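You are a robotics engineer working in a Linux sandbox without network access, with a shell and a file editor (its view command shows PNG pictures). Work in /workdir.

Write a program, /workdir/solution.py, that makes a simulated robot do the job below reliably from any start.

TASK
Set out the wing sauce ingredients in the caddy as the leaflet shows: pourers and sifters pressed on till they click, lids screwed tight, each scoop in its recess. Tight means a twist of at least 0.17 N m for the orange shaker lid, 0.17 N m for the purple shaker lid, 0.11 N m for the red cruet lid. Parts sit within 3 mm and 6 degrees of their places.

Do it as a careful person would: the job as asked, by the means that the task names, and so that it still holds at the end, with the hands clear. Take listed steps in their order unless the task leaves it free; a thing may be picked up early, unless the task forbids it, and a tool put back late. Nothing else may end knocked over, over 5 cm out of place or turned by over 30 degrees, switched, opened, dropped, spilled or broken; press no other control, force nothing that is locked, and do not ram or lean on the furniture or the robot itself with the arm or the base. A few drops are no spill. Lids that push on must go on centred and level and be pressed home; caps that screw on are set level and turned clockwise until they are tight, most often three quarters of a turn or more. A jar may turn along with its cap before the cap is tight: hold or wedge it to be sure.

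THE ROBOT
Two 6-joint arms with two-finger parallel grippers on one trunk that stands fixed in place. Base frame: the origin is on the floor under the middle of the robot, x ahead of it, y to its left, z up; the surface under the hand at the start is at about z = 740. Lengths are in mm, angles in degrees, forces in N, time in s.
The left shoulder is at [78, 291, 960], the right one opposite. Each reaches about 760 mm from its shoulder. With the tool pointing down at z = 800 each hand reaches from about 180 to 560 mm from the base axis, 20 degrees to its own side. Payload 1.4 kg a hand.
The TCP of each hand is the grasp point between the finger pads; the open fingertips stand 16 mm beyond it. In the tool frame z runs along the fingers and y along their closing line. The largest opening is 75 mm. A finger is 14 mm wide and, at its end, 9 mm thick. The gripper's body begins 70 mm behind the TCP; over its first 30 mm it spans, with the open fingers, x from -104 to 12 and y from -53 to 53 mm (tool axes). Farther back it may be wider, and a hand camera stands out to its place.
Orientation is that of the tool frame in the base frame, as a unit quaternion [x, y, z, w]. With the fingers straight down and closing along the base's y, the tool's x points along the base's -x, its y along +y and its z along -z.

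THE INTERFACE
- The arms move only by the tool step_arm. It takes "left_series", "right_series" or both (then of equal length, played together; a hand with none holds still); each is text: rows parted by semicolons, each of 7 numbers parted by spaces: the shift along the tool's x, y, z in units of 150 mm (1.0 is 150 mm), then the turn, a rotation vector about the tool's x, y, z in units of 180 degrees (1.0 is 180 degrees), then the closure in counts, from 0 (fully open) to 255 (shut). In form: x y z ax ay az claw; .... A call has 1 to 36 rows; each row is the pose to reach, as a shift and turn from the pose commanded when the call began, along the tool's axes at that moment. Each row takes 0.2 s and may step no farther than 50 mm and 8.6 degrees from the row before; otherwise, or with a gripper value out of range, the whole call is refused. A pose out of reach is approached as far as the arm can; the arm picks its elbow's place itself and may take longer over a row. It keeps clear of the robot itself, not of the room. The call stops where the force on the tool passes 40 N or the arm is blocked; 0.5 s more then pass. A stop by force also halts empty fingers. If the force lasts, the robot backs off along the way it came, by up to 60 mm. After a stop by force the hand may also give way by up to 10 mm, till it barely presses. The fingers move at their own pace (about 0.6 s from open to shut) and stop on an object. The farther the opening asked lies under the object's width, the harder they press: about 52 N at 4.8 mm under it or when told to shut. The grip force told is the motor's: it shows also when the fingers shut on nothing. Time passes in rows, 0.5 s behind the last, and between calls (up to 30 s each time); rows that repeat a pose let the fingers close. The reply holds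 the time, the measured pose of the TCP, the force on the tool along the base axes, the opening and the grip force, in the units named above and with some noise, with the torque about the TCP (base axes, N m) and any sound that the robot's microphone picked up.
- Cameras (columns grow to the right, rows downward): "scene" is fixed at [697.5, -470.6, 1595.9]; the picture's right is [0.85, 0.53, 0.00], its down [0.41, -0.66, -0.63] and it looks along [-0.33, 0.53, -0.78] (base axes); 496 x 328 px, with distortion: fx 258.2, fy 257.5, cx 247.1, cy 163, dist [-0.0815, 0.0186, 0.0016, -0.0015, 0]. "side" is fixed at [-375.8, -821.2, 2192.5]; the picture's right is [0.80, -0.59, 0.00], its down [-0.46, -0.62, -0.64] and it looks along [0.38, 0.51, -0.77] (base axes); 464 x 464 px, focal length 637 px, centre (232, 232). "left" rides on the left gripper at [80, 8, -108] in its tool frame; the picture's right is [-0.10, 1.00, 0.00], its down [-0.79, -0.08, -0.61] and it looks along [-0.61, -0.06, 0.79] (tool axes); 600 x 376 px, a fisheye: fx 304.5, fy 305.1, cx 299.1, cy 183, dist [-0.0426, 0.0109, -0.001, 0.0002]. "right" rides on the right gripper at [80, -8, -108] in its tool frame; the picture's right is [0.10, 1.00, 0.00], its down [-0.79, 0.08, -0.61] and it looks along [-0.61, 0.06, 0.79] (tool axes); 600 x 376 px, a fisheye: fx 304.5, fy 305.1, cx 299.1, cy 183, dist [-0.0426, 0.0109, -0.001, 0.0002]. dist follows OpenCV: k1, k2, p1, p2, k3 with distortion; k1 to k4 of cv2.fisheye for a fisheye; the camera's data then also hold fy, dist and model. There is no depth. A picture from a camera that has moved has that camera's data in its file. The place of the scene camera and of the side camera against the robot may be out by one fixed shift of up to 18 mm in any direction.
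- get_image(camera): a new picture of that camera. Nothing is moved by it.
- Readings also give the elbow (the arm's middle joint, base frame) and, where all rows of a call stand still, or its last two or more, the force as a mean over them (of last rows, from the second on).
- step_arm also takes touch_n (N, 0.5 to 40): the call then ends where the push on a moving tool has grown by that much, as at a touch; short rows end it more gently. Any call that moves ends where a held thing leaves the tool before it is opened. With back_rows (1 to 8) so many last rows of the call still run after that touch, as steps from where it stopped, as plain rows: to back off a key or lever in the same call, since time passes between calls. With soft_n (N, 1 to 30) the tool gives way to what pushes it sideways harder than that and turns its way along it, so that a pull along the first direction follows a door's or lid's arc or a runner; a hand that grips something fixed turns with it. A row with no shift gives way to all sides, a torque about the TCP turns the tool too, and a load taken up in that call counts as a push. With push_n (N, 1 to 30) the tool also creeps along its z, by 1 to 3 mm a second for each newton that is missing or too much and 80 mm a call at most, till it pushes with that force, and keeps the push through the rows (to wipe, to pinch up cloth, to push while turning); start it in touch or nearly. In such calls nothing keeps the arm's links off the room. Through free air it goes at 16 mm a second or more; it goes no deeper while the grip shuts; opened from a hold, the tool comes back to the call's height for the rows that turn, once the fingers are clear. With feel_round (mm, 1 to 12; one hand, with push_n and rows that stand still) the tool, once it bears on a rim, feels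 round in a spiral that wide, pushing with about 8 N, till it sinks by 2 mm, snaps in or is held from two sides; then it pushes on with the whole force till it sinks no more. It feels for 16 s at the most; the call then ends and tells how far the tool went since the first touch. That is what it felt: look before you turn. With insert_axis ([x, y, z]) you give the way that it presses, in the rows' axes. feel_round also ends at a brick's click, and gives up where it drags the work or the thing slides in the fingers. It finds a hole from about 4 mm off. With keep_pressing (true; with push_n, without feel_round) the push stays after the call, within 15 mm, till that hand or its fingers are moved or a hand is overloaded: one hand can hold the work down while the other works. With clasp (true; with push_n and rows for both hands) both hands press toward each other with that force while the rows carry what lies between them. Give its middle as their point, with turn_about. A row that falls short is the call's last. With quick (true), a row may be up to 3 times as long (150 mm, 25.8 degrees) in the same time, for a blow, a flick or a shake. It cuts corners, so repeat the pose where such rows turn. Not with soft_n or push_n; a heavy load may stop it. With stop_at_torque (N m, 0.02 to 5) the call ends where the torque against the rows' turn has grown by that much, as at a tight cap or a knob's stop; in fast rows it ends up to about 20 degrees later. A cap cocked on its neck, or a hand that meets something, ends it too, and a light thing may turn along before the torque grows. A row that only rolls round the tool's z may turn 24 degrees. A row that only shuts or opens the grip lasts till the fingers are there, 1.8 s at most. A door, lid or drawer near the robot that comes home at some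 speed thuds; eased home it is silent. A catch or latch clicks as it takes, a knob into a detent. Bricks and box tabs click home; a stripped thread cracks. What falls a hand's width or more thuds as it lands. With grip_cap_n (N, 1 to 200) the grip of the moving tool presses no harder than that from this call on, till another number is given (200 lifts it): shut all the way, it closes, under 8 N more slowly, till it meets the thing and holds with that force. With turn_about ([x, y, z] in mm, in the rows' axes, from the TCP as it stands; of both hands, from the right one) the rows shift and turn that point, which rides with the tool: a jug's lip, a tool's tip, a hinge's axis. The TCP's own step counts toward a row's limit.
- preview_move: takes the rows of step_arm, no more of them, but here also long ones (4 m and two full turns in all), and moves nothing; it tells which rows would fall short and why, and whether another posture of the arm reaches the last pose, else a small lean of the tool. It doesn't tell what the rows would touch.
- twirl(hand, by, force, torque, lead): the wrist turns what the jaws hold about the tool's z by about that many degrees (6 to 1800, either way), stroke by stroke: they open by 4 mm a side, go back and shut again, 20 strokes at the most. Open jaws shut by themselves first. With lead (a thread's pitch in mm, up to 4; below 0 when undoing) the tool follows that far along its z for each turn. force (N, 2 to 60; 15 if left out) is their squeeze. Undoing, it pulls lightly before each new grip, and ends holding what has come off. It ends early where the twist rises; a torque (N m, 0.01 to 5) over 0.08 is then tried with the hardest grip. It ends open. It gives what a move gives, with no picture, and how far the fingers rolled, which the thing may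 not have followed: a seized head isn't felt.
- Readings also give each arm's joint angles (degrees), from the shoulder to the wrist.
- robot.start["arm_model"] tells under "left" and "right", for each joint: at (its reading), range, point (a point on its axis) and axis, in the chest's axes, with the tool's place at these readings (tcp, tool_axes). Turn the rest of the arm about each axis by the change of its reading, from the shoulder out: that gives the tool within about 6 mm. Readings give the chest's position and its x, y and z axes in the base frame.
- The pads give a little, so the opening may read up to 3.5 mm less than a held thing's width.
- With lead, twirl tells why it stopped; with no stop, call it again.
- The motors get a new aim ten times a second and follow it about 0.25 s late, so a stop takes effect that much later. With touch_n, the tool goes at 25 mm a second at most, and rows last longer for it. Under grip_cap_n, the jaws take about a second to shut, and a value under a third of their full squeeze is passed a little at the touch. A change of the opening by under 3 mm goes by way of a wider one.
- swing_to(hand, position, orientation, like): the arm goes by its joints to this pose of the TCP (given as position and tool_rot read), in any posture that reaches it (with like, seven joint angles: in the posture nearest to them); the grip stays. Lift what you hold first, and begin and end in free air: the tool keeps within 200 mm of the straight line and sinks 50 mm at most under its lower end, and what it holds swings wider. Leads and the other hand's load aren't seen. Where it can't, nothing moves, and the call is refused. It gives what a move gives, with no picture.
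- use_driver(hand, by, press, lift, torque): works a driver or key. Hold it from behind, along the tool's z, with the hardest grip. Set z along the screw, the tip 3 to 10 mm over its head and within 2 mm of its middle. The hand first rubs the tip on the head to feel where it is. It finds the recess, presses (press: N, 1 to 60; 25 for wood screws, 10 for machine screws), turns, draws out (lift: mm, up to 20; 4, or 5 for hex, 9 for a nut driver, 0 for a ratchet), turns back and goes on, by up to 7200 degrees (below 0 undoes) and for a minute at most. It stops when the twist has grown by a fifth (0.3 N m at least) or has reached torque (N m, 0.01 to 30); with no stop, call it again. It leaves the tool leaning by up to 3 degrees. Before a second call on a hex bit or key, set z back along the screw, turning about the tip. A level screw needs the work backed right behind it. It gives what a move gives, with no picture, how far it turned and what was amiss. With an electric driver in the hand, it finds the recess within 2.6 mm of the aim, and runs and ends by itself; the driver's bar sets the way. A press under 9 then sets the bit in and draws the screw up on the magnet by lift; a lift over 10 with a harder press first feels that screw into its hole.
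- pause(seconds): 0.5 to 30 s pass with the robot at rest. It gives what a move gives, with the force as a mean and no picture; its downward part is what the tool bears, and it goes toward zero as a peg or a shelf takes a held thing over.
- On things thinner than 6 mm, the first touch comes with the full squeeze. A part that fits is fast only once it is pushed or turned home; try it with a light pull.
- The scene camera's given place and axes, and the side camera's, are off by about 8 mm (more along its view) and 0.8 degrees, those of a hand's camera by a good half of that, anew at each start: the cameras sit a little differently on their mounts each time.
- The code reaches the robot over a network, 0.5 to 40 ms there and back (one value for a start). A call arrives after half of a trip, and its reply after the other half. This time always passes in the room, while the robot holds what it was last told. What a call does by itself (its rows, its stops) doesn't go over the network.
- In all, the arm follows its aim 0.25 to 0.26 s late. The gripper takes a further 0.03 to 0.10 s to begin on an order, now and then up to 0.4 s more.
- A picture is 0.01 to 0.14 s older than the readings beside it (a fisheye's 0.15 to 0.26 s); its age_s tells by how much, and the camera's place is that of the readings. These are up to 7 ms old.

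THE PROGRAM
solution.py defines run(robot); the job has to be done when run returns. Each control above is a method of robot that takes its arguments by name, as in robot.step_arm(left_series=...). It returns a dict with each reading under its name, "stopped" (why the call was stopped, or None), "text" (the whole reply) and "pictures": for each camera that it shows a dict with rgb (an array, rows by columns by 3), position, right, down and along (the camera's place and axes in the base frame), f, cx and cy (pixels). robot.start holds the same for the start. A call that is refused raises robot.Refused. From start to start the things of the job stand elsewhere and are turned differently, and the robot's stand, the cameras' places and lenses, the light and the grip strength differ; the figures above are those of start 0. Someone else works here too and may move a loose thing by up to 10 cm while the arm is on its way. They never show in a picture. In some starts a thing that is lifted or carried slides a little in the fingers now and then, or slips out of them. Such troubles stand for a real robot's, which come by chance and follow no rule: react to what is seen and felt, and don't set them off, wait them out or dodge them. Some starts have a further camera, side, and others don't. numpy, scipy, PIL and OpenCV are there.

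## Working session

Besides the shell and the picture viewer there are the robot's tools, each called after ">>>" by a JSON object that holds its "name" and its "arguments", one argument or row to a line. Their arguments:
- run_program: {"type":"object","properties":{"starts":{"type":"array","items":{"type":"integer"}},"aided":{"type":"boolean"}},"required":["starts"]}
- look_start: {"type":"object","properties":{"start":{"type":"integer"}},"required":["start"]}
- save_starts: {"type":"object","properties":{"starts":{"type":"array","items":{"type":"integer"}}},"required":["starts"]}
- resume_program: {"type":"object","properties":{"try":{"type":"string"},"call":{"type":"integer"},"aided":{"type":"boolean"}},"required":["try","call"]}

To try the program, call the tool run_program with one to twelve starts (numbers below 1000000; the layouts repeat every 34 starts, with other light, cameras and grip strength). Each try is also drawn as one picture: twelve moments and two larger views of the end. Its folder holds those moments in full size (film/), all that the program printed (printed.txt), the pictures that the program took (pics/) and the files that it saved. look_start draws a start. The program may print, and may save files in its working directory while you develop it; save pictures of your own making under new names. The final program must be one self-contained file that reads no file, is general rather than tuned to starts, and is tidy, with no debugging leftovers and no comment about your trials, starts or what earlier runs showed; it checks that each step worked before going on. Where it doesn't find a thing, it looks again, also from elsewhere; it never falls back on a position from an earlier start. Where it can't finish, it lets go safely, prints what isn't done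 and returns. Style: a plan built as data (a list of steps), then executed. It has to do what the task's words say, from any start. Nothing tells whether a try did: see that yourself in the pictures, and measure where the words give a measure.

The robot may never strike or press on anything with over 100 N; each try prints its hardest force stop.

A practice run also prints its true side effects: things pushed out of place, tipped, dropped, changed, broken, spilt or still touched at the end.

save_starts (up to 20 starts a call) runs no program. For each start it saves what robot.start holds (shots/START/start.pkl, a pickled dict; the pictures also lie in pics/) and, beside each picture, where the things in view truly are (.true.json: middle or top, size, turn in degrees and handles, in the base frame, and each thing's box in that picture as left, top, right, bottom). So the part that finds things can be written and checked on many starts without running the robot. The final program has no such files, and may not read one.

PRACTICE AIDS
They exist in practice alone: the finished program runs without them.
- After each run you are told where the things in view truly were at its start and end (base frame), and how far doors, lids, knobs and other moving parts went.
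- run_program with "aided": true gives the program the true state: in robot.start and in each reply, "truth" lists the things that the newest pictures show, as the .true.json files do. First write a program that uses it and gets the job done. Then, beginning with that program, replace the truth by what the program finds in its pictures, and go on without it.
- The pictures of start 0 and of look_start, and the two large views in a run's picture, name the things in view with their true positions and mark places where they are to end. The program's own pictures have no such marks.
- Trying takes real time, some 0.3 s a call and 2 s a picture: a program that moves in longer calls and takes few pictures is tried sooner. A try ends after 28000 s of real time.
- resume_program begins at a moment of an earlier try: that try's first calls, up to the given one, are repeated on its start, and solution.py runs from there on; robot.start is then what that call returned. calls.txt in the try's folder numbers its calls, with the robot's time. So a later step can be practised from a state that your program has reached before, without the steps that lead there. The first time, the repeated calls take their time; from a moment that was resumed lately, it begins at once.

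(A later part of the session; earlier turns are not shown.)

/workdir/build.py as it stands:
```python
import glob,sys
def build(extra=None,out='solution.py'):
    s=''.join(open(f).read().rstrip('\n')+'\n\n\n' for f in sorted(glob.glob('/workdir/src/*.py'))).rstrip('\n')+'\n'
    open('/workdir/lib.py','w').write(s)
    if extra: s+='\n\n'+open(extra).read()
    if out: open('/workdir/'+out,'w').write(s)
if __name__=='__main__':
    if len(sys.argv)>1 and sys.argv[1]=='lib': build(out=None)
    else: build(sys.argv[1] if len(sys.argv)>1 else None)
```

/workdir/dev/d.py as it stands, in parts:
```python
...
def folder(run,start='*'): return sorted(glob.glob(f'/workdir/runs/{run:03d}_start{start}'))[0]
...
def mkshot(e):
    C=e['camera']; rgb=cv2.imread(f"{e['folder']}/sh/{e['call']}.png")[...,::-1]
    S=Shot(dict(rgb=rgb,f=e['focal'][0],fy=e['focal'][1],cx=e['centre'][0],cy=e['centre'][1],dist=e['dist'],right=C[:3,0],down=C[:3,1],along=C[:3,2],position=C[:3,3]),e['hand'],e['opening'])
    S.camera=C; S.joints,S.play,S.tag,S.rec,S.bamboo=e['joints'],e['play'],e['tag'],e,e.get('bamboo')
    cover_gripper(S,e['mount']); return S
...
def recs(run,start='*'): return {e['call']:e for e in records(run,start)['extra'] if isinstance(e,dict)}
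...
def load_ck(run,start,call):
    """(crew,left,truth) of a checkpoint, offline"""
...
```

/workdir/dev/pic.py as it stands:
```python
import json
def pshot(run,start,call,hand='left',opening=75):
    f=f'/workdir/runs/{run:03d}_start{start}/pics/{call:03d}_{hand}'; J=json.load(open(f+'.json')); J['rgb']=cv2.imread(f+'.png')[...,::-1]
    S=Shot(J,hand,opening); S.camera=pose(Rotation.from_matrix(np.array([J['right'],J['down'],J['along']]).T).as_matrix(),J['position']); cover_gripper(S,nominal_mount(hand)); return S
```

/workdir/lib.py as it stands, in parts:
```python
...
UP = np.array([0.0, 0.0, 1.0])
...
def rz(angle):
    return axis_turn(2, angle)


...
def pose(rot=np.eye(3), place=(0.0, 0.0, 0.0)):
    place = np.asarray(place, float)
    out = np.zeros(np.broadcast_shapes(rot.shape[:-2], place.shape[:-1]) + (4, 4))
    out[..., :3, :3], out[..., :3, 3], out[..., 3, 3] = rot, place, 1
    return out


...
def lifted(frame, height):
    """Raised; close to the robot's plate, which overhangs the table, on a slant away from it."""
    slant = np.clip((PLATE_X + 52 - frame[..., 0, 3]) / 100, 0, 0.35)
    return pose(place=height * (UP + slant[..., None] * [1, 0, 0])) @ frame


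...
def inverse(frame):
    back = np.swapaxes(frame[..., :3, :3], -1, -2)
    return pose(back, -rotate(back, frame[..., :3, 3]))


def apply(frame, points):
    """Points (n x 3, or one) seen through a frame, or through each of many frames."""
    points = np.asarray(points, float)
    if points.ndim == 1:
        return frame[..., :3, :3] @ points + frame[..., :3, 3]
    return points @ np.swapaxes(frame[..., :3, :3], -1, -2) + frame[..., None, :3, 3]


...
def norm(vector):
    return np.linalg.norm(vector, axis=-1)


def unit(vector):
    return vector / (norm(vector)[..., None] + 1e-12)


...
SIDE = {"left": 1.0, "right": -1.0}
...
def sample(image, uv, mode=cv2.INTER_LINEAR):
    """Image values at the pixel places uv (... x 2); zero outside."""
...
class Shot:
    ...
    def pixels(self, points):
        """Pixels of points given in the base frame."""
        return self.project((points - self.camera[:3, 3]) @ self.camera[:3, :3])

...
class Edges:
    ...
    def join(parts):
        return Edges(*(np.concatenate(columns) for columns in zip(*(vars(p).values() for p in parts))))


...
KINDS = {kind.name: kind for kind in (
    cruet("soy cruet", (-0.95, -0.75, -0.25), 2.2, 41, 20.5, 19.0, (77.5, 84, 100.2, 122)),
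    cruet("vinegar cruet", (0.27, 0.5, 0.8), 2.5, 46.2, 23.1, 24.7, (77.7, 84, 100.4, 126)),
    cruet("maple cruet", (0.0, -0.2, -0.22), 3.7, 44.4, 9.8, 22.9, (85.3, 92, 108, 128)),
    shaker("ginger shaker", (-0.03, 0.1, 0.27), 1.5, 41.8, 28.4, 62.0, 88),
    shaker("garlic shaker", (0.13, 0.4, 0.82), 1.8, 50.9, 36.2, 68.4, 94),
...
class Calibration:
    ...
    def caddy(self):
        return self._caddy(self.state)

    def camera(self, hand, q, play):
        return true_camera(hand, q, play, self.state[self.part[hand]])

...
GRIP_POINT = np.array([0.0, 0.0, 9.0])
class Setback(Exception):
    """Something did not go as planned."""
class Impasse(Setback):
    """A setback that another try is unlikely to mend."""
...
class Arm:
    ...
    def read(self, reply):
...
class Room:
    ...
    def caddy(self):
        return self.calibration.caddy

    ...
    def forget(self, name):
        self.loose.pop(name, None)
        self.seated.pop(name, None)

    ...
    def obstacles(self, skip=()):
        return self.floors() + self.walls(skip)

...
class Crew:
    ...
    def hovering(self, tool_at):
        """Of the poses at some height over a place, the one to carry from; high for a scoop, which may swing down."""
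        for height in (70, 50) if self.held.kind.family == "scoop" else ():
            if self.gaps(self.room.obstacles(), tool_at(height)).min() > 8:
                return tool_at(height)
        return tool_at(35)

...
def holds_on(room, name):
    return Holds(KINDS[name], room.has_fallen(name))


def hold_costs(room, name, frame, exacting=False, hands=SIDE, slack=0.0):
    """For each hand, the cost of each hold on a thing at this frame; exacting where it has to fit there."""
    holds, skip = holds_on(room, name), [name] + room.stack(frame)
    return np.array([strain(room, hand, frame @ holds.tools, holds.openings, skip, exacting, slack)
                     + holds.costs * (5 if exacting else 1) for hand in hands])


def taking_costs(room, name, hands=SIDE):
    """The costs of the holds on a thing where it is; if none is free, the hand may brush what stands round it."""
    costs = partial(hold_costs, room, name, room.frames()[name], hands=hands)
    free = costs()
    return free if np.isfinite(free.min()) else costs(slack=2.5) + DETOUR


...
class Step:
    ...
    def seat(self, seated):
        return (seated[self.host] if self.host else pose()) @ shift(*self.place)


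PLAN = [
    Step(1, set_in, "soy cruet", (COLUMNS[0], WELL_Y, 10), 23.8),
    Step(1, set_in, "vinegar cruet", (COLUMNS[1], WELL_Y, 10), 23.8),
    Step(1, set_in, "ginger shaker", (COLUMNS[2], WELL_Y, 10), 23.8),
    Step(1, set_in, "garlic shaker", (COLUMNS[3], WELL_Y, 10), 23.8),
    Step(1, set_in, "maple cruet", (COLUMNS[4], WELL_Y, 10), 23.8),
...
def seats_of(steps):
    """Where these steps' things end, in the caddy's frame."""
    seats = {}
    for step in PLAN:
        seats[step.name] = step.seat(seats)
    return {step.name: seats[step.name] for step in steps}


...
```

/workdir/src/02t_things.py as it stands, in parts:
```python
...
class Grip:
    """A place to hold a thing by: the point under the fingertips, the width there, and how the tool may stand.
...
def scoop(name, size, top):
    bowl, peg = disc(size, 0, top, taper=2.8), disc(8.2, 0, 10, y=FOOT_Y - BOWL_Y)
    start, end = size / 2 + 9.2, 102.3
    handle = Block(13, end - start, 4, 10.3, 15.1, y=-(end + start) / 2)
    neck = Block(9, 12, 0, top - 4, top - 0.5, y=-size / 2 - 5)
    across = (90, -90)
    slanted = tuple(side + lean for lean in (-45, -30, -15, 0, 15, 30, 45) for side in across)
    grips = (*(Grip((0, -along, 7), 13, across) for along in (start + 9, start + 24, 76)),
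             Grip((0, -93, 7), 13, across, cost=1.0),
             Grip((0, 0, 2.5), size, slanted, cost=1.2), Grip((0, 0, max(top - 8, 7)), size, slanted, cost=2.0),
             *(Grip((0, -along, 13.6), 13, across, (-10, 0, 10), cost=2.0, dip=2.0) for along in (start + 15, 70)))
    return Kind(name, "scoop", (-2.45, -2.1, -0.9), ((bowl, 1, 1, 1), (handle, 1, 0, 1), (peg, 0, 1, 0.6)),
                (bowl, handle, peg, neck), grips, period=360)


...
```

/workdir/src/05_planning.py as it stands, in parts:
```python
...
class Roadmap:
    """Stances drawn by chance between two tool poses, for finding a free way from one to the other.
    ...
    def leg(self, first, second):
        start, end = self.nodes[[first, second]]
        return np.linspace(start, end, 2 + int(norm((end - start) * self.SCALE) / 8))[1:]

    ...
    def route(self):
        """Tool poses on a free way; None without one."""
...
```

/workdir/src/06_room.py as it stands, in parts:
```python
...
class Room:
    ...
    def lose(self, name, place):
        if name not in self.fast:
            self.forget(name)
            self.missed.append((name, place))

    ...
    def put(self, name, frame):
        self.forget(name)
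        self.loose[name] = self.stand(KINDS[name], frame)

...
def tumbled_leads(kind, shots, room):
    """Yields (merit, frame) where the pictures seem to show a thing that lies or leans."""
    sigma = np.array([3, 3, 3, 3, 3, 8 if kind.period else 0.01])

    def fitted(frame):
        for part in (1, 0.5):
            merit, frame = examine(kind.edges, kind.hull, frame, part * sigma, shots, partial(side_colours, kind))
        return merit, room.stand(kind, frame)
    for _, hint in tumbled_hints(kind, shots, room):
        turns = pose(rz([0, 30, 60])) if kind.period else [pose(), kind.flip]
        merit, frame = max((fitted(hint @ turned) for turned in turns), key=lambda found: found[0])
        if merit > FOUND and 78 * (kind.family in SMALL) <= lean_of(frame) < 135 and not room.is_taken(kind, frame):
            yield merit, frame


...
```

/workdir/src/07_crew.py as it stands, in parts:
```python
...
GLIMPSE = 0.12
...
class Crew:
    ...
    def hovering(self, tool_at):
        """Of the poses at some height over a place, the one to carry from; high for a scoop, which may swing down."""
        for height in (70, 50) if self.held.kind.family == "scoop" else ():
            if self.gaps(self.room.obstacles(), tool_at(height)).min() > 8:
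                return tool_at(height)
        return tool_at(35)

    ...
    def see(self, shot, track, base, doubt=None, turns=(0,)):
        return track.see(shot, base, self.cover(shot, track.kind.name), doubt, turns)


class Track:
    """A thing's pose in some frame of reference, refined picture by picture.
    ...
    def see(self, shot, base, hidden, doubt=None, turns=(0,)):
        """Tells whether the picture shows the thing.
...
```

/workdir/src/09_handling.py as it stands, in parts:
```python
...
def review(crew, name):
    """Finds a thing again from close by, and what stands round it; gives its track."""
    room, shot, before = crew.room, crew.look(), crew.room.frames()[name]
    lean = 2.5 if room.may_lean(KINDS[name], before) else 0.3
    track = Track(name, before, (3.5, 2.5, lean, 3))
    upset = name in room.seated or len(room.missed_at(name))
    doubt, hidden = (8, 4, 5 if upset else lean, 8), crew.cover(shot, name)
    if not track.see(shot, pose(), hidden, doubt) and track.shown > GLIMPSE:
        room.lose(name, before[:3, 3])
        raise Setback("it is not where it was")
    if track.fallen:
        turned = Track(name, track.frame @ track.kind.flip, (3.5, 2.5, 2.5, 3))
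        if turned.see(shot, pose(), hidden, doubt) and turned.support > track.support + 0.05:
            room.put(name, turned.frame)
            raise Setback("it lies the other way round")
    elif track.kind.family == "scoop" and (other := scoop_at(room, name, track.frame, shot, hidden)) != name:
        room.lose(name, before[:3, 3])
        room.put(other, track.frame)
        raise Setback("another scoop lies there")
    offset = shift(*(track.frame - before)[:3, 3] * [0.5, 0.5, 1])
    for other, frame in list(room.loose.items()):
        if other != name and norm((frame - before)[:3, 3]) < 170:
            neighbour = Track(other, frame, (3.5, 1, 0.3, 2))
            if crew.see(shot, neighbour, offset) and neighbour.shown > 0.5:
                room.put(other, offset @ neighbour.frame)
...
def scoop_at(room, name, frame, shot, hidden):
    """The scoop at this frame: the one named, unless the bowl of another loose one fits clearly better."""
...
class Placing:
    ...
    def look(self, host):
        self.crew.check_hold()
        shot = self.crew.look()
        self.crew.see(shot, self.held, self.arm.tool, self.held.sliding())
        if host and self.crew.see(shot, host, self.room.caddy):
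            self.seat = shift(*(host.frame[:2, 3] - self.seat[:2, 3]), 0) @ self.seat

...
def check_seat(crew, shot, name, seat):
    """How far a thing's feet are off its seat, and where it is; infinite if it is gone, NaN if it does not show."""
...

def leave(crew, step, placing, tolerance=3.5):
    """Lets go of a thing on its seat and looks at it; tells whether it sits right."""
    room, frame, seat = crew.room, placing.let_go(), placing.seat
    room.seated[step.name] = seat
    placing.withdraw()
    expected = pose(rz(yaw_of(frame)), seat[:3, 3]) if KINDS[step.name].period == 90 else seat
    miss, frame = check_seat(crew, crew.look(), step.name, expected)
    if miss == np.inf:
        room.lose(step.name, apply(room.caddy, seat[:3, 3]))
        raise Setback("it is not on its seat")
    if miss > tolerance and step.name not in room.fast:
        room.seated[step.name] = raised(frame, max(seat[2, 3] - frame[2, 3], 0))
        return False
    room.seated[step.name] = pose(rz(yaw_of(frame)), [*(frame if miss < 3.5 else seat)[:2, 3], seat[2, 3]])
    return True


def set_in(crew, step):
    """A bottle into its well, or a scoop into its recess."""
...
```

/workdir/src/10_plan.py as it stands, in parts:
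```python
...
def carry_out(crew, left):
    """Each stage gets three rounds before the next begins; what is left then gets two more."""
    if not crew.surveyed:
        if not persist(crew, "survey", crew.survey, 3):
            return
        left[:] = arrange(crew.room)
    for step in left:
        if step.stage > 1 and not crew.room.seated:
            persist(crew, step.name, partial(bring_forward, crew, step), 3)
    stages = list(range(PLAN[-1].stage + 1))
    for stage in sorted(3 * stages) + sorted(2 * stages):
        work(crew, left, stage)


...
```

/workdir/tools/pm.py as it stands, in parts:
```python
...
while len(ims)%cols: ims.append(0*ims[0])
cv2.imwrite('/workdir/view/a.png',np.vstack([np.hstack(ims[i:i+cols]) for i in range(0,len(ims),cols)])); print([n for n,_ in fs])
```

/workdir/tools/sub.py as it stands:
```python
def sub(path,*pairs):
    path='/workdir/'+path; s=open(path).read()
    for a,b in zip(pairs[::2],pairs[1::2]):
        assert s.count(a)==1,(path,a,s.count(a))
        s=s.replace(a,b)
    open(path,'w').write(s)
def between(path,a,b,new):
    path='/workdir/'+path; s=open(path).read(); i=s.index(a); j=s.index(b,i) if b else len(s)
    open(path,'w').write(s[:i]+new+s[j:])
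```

```bash
cd /workdir && PYTHONPATH=$PYTHONPATH:/workdir/tools python3 - <<'E'
from sub import sub, between
sub('src/02t_things.py','''    grips = (*(Grip((0, -along, 7), 13, across) for along in (start + 9, start + 24, 76)),
             Grip((0, -93, 7), 13, across, cost=1.0),
''','''    handle_costs = {start + 9: 0.0, start + 24: 0.0, 64: 0.07, 76: 0.2, 93: 1.0}  # Held far back, it tends to swing.
    grips = (*(Grip((0, -along, 7), 13, across, cost=cost) for along, cost in handle_costs.items()),
''')
sub('src/07_crew.py','''        for height in (70, 50) if self.held.kind.family == "scoop" else ():
''','''        hanging = norm(apply(self.held.frame, self.held.kind.hull) - GRIP_POINT).max()
        for height in (hanging + 20, 70, 50) if self.held.kind.family == "scoop" else ():
''')
sub('src/09_handling.py','''    if not track.see(shot, pose(), hidden, doubt) and track.shown > GLIMPSE:
        room.lose(name, before[:3, 3])
        raise Setback("it is not where it was")
    if track.fallen:
        turned = Track(name, track.frame @ track.kind.flip, (3.5, 2.5, 2.5, 3))
        if turned.see(shot, pose(), hidden, doubt) and turned.support > track.support + 0.05:
            room.put(name, turned.frame)
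            raise Setback("it lies the other way round")
    elif track.kind.family == "scoop" and (other := scoop_at(room, name, track.frame, shot, hidden)) != name:
''','''    missing = not track.see(shot, pose(), hidden, doubt) and track.shown > GLIMPSE
    if track.fallen:
        turned = Track(name, track.frame @ track.kind.flip, (3.5, 2.5, 2.5, 3))
        endways = unit(apply(inverse(before), shot.camera[:3, 3]) - track.kind.top / 2 * UP)[2] ** 2
        if turned.see(shot, pose(), hidden, doubt) and turned.support > track.support + 0.08 + 0.32 * endways:
            room.put(name, turned.frame)
            raise Setback("it lies the other way round")
    if missing:
        room.lose(name, before[:3, 3])
        raise Setback("it is not where it was")
    if track.kind.family == "scoop" and (other := scoop_at(room, name, track.frame, shot, hidden)) != name:
''')
sub('src/06_room.py','''        turns = pose(rz([0, 30, 60])) if kind.period else [pose(), kind.flip]
        merit, frame = max((fitted(hint @ turned) for turned in turns), key=lambda found: found[0])
''','''        merit, frame = max((fitted(hint @ pose(rz(roll))) for roll in range(0, kind.period or 1, 30)), key=merit_of)
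        merit, frame = max((merit, frame), fitted(frame @ kind.flip if kind.period else hint @ kind.flip), key=merit_of)
''') if False else None
sub('src/10_plan.py','three rounds before the next begins; what is left then gets two more','five rounds before the next begins; what is left then gets one more','sorted(3 * stages) + sorted(2 * stages)','sorted(5 * stages) + stages')
E
grep -n "key=lambda" src/*.py | cut -c1-150; cat dev/tumtest.py | head -40
./py <<'E'
import re
exec(open('/workdir/dev/pic.py').read())
def letters(shot,frame):
    strip=np.array([[x,-y,15] for x in (-3,0,3) for y in range(45,90,2)],float)
    uv=shot.pixels(apply(frame,strip)); ok=sample(shot.clear,uv,cv2.INTER_NEAREST)>0
    if ok.mean()<0.5: return (np.nan,np.nan,ok.mean())
    lo,hi=np.percentile(sample(shot.rgb,uv[ok])[:,0],[15,85]); return lo,hi,ok.mean()
R=[]
for run,starts in ((38,(113,86,88,100,58,59,61,64,65,73,74,81)),(37,(62,67,79,57,78,51,52,54,55,56,63,66)),(40,(216,208))):
  for s in starts:
    txt=open(folder(run,s)+'/dev.txt').read(); E=recs(run,s)
    for c,n in re.findall(r'(\d+)   check_seat (hTB|hts|ts|TB) ',txt):
        name={'hTB':'half tablespoon','hts':'half teaspoon','ts':'teaspoon','TB':'tablespoon'}[n]+' scoop'
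        e=E.get(int(c)) or E.get(int(c)-1)
        if e is None or e['tag']!=name: continue
        f=[x for x in e['fits'] if x[0]==name]
        if not f or not f[-1][4]: continue
        S=mkshot(e); lo,hi,ok=letters(S,S.camera@f[-1][1]); R.append(((hi+8)/(lo+8),lo,hi,ok,run,s,int(c),n,f[-1][6] and f[-1][6]['tilt']))
print(len(R),sum(np.isnan(r[0]) for r in R))
for r in sorted([r for r in R if not np.isnan(r[0])])[:22]: print(np.round(r[:4],2),*r[4:])
E
```

```text
src/03_calibration.py:143:    for _, frame in sorted(hints, key=lambda hint: -hint[0])[:6]:
src/06_room.py:228:        for merit, frame in sorted(results, key=lambda result: -result[0]):
src/06_room.py:272:        best = sorted(shots, key=lambda shot: -shot.quality(apply(frame, kind.body.outline(6)[0])).mean())[:3]
src/06_room.py:276:        for _, turned in sorted(turns, key=lambda hint: -hint[0]):
src/06_room.py:279:    return max((merit_at(kind, frame, shots) for frame in frames), key=lambda found: found[0])
src/06_room.py:306:    for merit, row, column, frame in sorted(leads, key=lambda lead: lead[0]):
src/06_room.py:382:        merit, frame = max((fitted(hint @ turned) for turned in turns), key=lambda found: found[0])
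src/07_crew.py:149:        more = [self.look_from(tools[k]) for k in sorted(chosen, key=lambda k: SIDE[hand] * tools[k, 1, 3])]
src/07_crew.py:183:            hands.sort(key=lambda hand: norm(shoulder(hand) - last))
src/07_crew.py:187:            leads = sorted(leads + fresh_leads(room, name, shots), key=lambda lead: -lead[0])
src/09_handling.py:54:    return max(fits, key=lambda other: fits[other].support + 0.2 * (other == name))
src/09_handling.py:238:    spots.sort(key=lambda spot: norm((spot - crew.arm.tool)[:2, 3]))
src/10_plan.py:118:    hand = min(SIDE, key=lambda hand: norm(shoulder(hand) - room.caddy[:3, 3]))
exec(open('/workdir/dev/lost.py').read())
import time
TP=true_poses()
SM=[(208,'white sifter',453,464),(208,'blue pourer',364,375),(208,'orange shaker lid',823,835),(216,'blue pourer',250,270),(216,'red cruet lid',861,918)]
def test(cases,a0=0,a1=3):
  for (s,name,a,b) in cases:
    crew,shots,centre,tilt=case(s,name,a,b); room=crew.room; kind=KINDS[name]
    if centre is None: centre=apply(room.caddy,[7,-415,12])
    shots=shots[a0:a1]; T=TP.get((s,a)); T=T[1] if isinstance(T,tuple) else T
    if not shots: continue
    t1=time.process_time(); L0=list(leads_on(kind,shots,room,LEVELS)); t2=time.process_time()
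    res=sorted(tumbled_leads(kind,shots,room),key=lambda l:-l[0])
    f=lambda res:' | '.join('%.2f d%.0f l%.0f a%.0f'%(m,norm(apply(F,kind.top/2*UP)-centre),lean_of(F),-1 if T is None else np.degrees(np.arccos(np.clip(F[:3,2]@T[:3,2],-1,1)))) for m,F in res[:3])
    print(s,name[:5],tilt,'q',np.round([S.quality(centre[None])[0] for S in shots],1),'t%.0f+%.0f'%(t2-t1,time.process_time()-t2),'TUM',f(res),'  STAND',f(sorted(L0,key=lambda l:-l[0])[:1]),flush=True)
139 4
[ 1.34  7.39 12.62  1.  ] 40 216 1213 hts 180
[ 1.59 13.03 25.34  0.9 ] 40 216 1181 hts 180
[ 1.75 14.86 32.09  1.  ] 40 216 1270 ts 180
[ 2.95 25.99 92.14  1.  ] 37 62 944 TB 0
[ 2.95 25.99 92.14  1.  ] 37 62 944 TB 0
[  2.97  31.55 109.35   1.  ] 37 57 858 TB 0
[  2.97  31.55 109.35   1.  ] 37 57 858 TB 0
[  2.97  31.55 109.35   1.  ] 37 57 858 TB 0
[ 3.02 19.83 75.95  1.  ] 37 52 1015 hts 17
[  3.05  35.01 123.36   0.8 ] 37 67 1085 TB 3
[  3.05  35.01 123.36   0.8 ] 37 67 1085 TB 3
[  3.05  35.01 123.36   0.8 ] 37 67 1085 TB 3
[  3.25  38.24 142.41   1.  ] 40 208 1000 hTB 0
[  3.36  30.21 120.45   1.  ] 37 54 1206 TB 0
[  3.36  30.21 120.45   1.  ] 37 54 1206 TB 0
[  3.36  30.21 120.45   1.  ] 37 54 1206 TB 0
[ 3.44 22.59 97.18  1.  ] 37 51 868 TB 0
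[ 3.44 22.59 97.18  1.  ] 37 51 868 TB 0
[ 3.44 22.59 97.18  1.  ] 37 51 868 TB 0
[ 3.53 18.45 85.34  0.71] 37 52 1357 TB 0
[ 3.53 18.45 85.34  0.71] 37 52 1357 TB 0
[ 3.53 18.45 85.34  0.71] 37 52 1357 TB 0
```

```bash
cd /workdir && PYTHONPATH=$PYTHONPATH:/workdir/tools python3 - <<'E'
from sub import sub, between
sub('src/09_handling.py','''def leave(crew, step, placing, tolerance=3.5):''','''def is_blank(shot, frame):
    """Whether the handle of a scoop shows without its white letters, as it does from underneath."""
    uv = shot.pixels(apply(frame, [[x, -y, 15] for x in (-3, 0, 3) for y in range(45, 90, 2)]))
    dark, bright = np.percentile(sample(shot.rgb, uv)[:, 0], [15, 85]) + 8
    return bright < 2.1 * dark and sample(shot.clear, uv, cv2.INTER_NEAREST).all()


def leave(crew, step, placing, tolerance=3.5):''',
'''    miss, frame = check_seat(crew, crew.look(), step.name, expected)
''','''    shot = crew.look()
    miss, frame = check_seat(crew, shot, step.name, expected)
''',
'''seat)[:2, 3], seat[2, 3]])
    return True
''','''seat)[:2, 3], seat[2, 3]])
    if KINDS[step.name].family == "scoop" and miss < tolerance and is_blank(shot, room.caddy @ frame):
        raise Impasse("it lies upside down")
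    return True
''')
E
awk 'length>120 {print FILENAME": "FNR}' src/*.py; python3 build.py; python3 tools/unused.py
cat > tools/ends.py <<'E'
import sys,glob,cv2,numpy as np,os
# ends.py run : last hand picture that shows most of the caddy + last film frame, per start
ims=[]
for d in sorted(glob.glob(f'/workdir/runs/{int(sys.argv[1]):03d}_start*')):
    fs=sorted(((int(os.path.basename(f).split('_')[0]),f) for f in glob.glob(d+'/pics/*.png')))
    row=[]
    for n,f in fs[-3:-1]:
        im=cv2.resize(cv2.imread(f)[:300,60:540],(390,244),interpolation=cv2.INTER_AREA); cv2.putText(im,d.split('start')[-1]+' '+str(n),(3,14),0,0.5,(0,255,255),1); row.append(im)
    ims+=row
while len(ims)%4: ims.append(0*ims[0])
cv2.imwrite('/workdir/view/a.png',np.vstack([np.hstack(ims[i:i+4]) for i in range(0,len(ims),4)]))
E
python3 tools/ends.py 42
```

```text
never loaded: ['run']
leaflet_edges ['eye']
undefined: []
```

View /workdir/view/a.png

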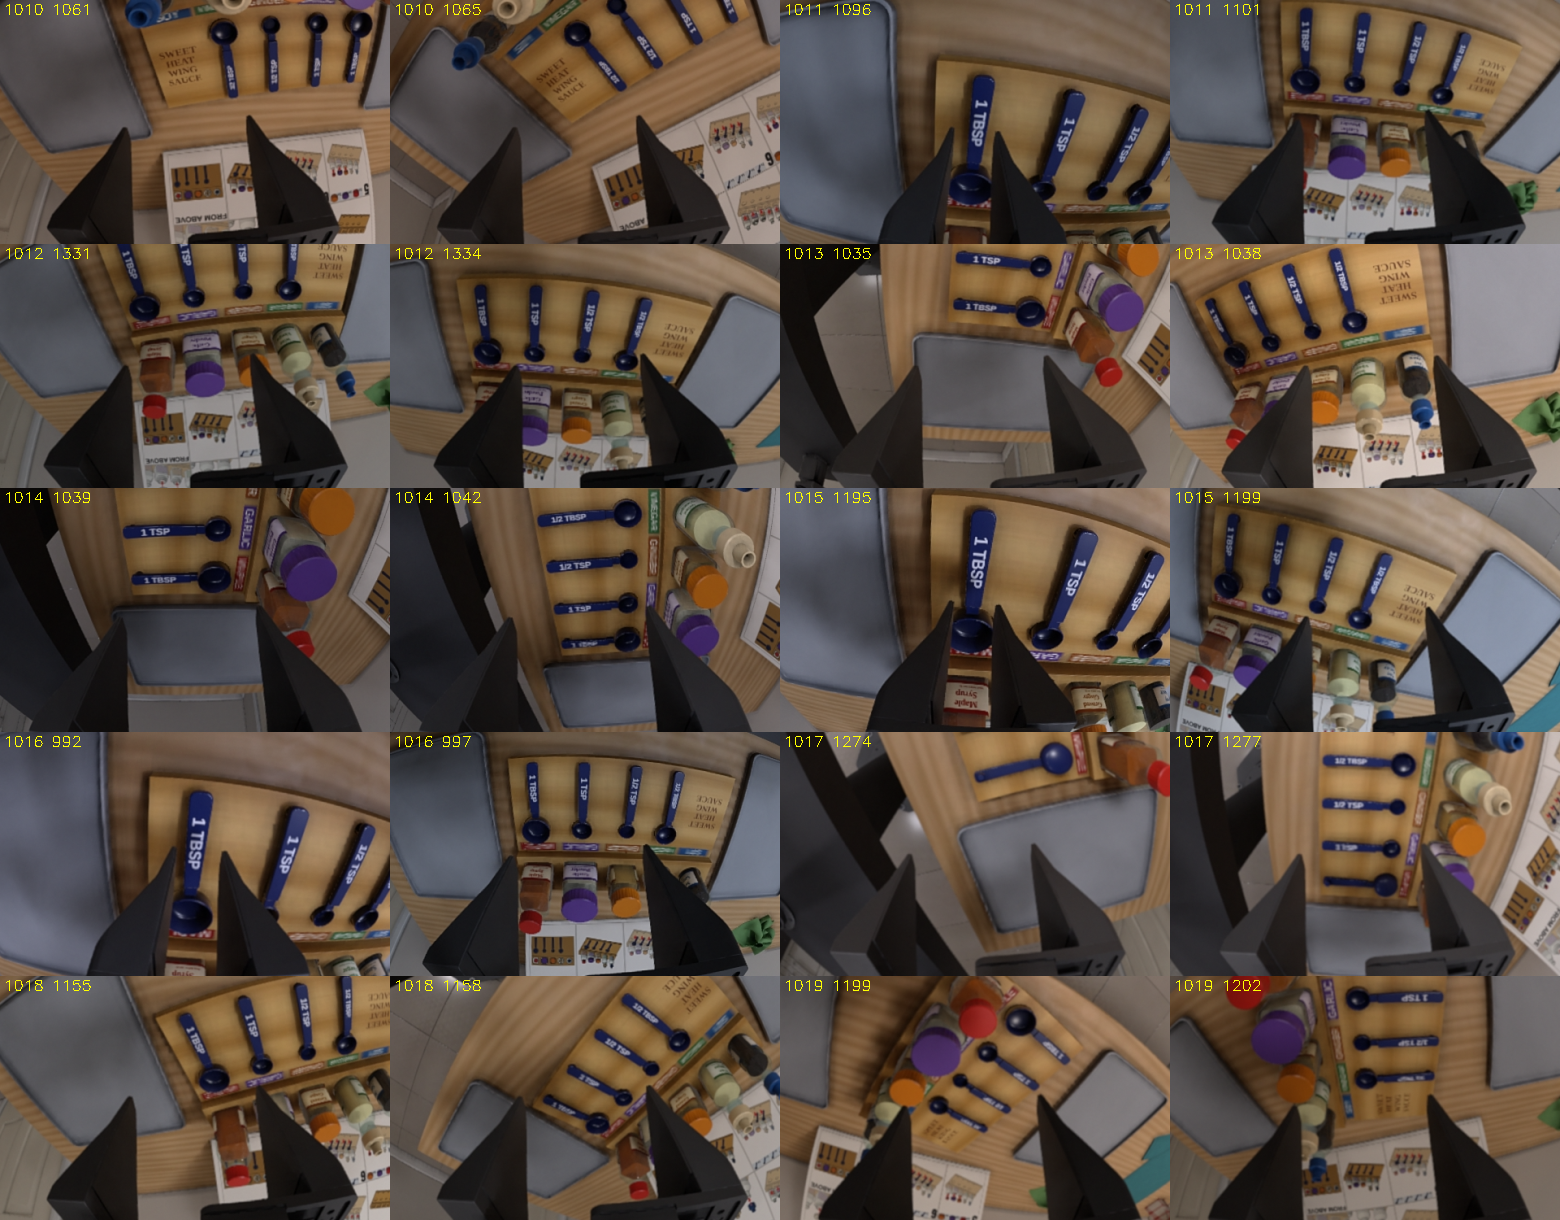

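```bash
cd /workdir && sed -n 75,145p src/05_planning.py; ./p2 <<'E'
import re,os,types
PART=int(os.environ['PART']) if 'PART' in os.environ else PART
for s in (113,86,88,100,58,59,61,64,65,73,74,81)[PART::2]:
    txt=open(folder(38,s)+'/dev.txt').read(); out=[]
    for c,n in re.findall(r'CK (\d+) before (.*scoop)',txt)[:4]:
        crew,left,T=load_ck(38,s,int(c)); room=crew.room; room.barred=[]
        if n not in room.loose: continue
        H=holds_on(room,n); seat=room.caddy@seats_of(PLAN)[n]; leaving=hold_costs(room,n,seat,True)
        tot=H.leg(taking_costs(room,n),leaving)
        if tot.min()>5: out.append('hop'); continue
        h,i=np.unravel_index(tot.argmin(),tot.shape); hand=list(SIDE)[h]; hold=H[i]; F=room.loose[n]; room.forget(n)
        crew.arm=crew.arms[hand]; crew.arm.opening=12; crew.arm.closure=255
        crew.held=types.SimpleNamespace(kind=KINDS[n],frame=inverse(hold.tool))
        a=crew.hovering(partial(lifted,F@hold.tool)); b=crew.hovering(lambda z: lifted(seat,5+z)@hold.tool)
        gaps=partial(crew.gaps,room.obstacles()); way=Roadmap(hand,np.array([a,b]),gaps,False,0).route()
        low=None if way is None else round(apply(way,GRIP_POINT)[:,2].min()-740)
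        out.append('%d up %.0f/%.0f low %s'%(-hold.point[1],(a-F@hold.tool)[2,3],(b-seat@hold.tool)[2,3],low))
    print(s,' | '.join(out),flush=True)
if PART==0:
  for run,s,c in ((40,216,1213),(40,216,1181),(40,216,1270),(37,62,944),(37,57,858)):
    E=recs(run,s); e=E.get(c) or E[c-1]; f=[x for x in e['fits'] if x[0]==e['tag']][-1]; S=mkshot(e); print(c,is_blank(S,S.camera@f[1]))
E
```

```text
    heading, place = heading_of(tools), tools[..., :3, 3]
    tilt = np.degrees(np.arctan2((tools[..., :3, 2] * rz(heading)[..., 0]).sum(-1), -tools[..., 2, 2]))
    return np.concatenate([place, np.stack([wrap(heading - bearing(hand, place)), tilt], -1)], -1)


def tools_of(hand, stances):
    return tool_pose(stances[..., :3], stances[..., 3] + bearing(hand, stances[..., :3]), stances[..., 4])


class Roadmap:
    """Stances drawn by chance between two tool poses, for finding a free way from one to the other.

    gaps gives three margins for each of many poses: from the room, the robot's body and the joints' limits.
    The bolder the map (0, 1, 2), the farther it strays and the closer it passes things.
    """
    SCALE = np.array([1, 1, 0.6, 1.5, 2.0])

    def __init__(self, hand, tools, gaps, keep_tilt, boldness):
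        self.hand, self.gaps, self.verdicts = hand, gaps, {}
        self.margins = np.array([[(28, 15, 5)[boldness]], [15 - 5 * boldness], [15 - 5 * boldness]])
        self.ends = ends = stance_of(hand, tools)
        self.slants = twist(inverse(tools_of(hand, ends)) @ tools)
        self.at_ends = gaps(tools)[:, None] - [1 + boldness ** 3, 1 + boldness]
        rng, count = np.random.default_rng(boldness), 260 * (1 + 2 * boldness)
        spread = np.array([90, 90, 60, 35, 0 if keep_tilt else 18]) * rng.uniform(0.1, 1.3 + boldness / 2, (count, 1))
        part = np.clip(rng.uniform(-0.2 * boldness, 1 + 0.2 * boldness, (count, 1)), 0, 1)
        loose = ends[0] + part * (ends[1] - ends[0]) + [0, 0, 50, 0, 0] + spread * rng.standard_normal((count, 5))
        nodes = np.vstack([ends + [0, 0, rise, 0, 0] for rise in (25, 50, 85, 120, 160)] + [loose])
        self.nodes = np.vstack([ends, nodes[self.free(nodes)][:110 + 40 * boldness]])

    def tools(self, stances):
        """The poses for these stances; near the ends they take on the slant of the closing line there."""
        from_ends = norm((stances[:, None] - self.ends) * self.SCALE) + 1e-6
        shares = np.maximum(1 - from_ends / 150, 0) * from_ends[:, ::-1] / from_ends.sum(1, keepdims=True)
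        return tools_of(self.hand, stances) @ from_twist(shares @ self.slants)

    def free(self, stances):
        from_ends, tools = norm((stances[:, None] - self.ends) * [1, 1, 0.3, 1.5, 2.0]), self.tools(stances)
        needed = np.minimum(self.margins, (self.at_ends + 0.2 * from_ends).min(-1))
        return (self.gaps(tools) > needed).all(0)

    def leg(self, first, second):
        start, end = self.nodes[[first, second]]
        return np.linspace(start, end, 2 + int(norm((end - start) * self.SCALE) / 8))[1:]

    def is_open(self, *pair):
        if pair not in self.verdicts:
            self.verdicts[pair] = self.free(self.leg(*pair)).all()
        return self.verdicts[pair]

    def straightened(self, way):
        corners = [0]
        while corners[-1] != 1:
            corners.append(next(node for node in way[::-1] if self.is_open(corners[-1], node)))
        return self.tools(np.vstack([self.leg(*pair) for pair in zip(corners, corners[1:])]))

    def route(self):
        """Tool poses on a free way; None without one."""
        costs, way = (norm((self.nodes[:, None] - self.nodes) * self.SCALE) + 25) ** 1.5, [0, 1]
        for _ in range(500):
            blocked = next((pair for pair in zip(way, way[1:]) if not self.is_open(*pair)), None)
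            if blocked is None:
                return self.straightened(way)
            costs[blocked] = costs[blocked[::-1]] = np.inf
            lengths, before = dijkstra(costs, indices=1, return_predecessors=True)
            if not np.isfinite(lengths[0]):
                break
            way = [0]
            while way[-1] != 1:
                way.append(before[way[-1]])
        return None
113 34 up 89/94 low 108 | 44 up 78/83 low 94 | 64 up 98/103 low 117 | 38 up 84/89 low 104
88 49 up 86/91 low 105 | 64 up 98/75 low 103 | 44 up 78/75 low 99 | 53 up 93/98 low 113
58 hop | hop | 32 up 70/95 low 91 | 53 up 70/98 low 91
61 49 up 86/91 low 105 | 44 up 78/83 low 96 | 47 up 82/87 low 103 | 38 up 85/90 low 105
65 49 up 86/91 low 105 | 29 up 93/75 low 104 | 53 up 93/98 low 113 | 47 up 82/87 low 102
74 49 up 86/75 low 101 | 44 up 78/83 low 98 | 47 up 82/87 low 102 | hop
1213 True
1181 False
1270 True
944 False
858 False
86 hop | hop | hop | 38 up 85/90 low 106
100 49 up 86/91 low 101 | 29 up 93/75 low 105 | 47 up 82/55 low 84 | 38 up 85/75 low 104
59 49 up 86/55 low 83 | 44 up 78/83 low 98 | 47 up 82/87 low 102 | hop
64 64 up 100/105 low 118 | 44 up 78/83 low 95 | 47 up 82/87 low 100 | hop
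73 64 up 96/101 low 114 | 64 up 98/103 low 118 | 64 up 104/109 low 122 | 64 up 100/105 low 118
81 49 up 86/91 low 105 | hop | 53 up 93/98 low 113 | 47 up 82/87 low 102
```

```bash
cd /workdir && PYTHONPATH=$PYTHONPATH:/workdir/tools python3 - <<'E'
from sub import sub, between
sub('src/09_handling.py','''    dark, bright = np.percentile(sample(shot.rgb, uv)[:, 0], [15, 85]) + 8
    return bright < 2.1 * dark and sample(shot.clear, uv, cv2.INTER_NEAREST).all()
''','''    reds = sample(shot.rgb, uv)[sample(shot.clear, uv, cv2.INTER_NEAREST) > 0, 0] + 8
    return len(reds) > 0.7 * len(uv) and np.percentile(reds, 85) < 2.1 * np.percentile(reds, 15)
''')
E
./py <<'E'
for run,s,c in ((40,216,1213),(40,216,1181),(40,216,1270),(37,62,944),(37,57,858),(37,67,1085)):
    E=recs(run,s); e=E.get(c) or E[c-1]; f=[x for x in e['fits'] if x[0]==e['tag']][-1]; S=mkshot(e); print(c,is_blank(S,S.camera@f[1]),end='; ')
# review of a fallen thing, offline
import re
for s,c,n in ((223,477,'maple cruet'),(223,257,'garlic shaker'),(222,232,'ginger shaker'),(224,594,'blue pourer')):
    cks=[int(x) for x in re.findall(r'CK (\d+) search '+n,open(folder(41,s)+'/dev.txt').read()) if int(x)<c]
    crew,left,T=load_ck(41,s,cks[-1]); e=recs(41,s)[c]; S=mkshot(e); f=[x for x in e['fits'] if x[0]==n][0]
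    crew.room.loose[n]=S.camera@f[5]; crew.look=lambda: S; crew.held=None
    try: t=review(crew,n); print(s,n,'ok',round(t.support,2))
    except Setback as x: print(s,n,x)
E
awk 'length>120 {print FILENAME": "FNR}' src/*.py; python3 build.py; python3 tools/unused.py; rm -rf dev/old/src_043 && cp -r src dev/old/src_043 && cp solution.py dev/old/solution_043.py
```

```text
1213 True; 1181 True; 1270 True; 944 False; 858 False; 1085 False; 223 maple cruet ok 0.62
223 garlic shaker it lies the other way round
222 ginger shaker ok 0.6
224 blue pourer ok 0.82
never loaded: ['run']
leaflet_edges ['eye']
undefined: []
```

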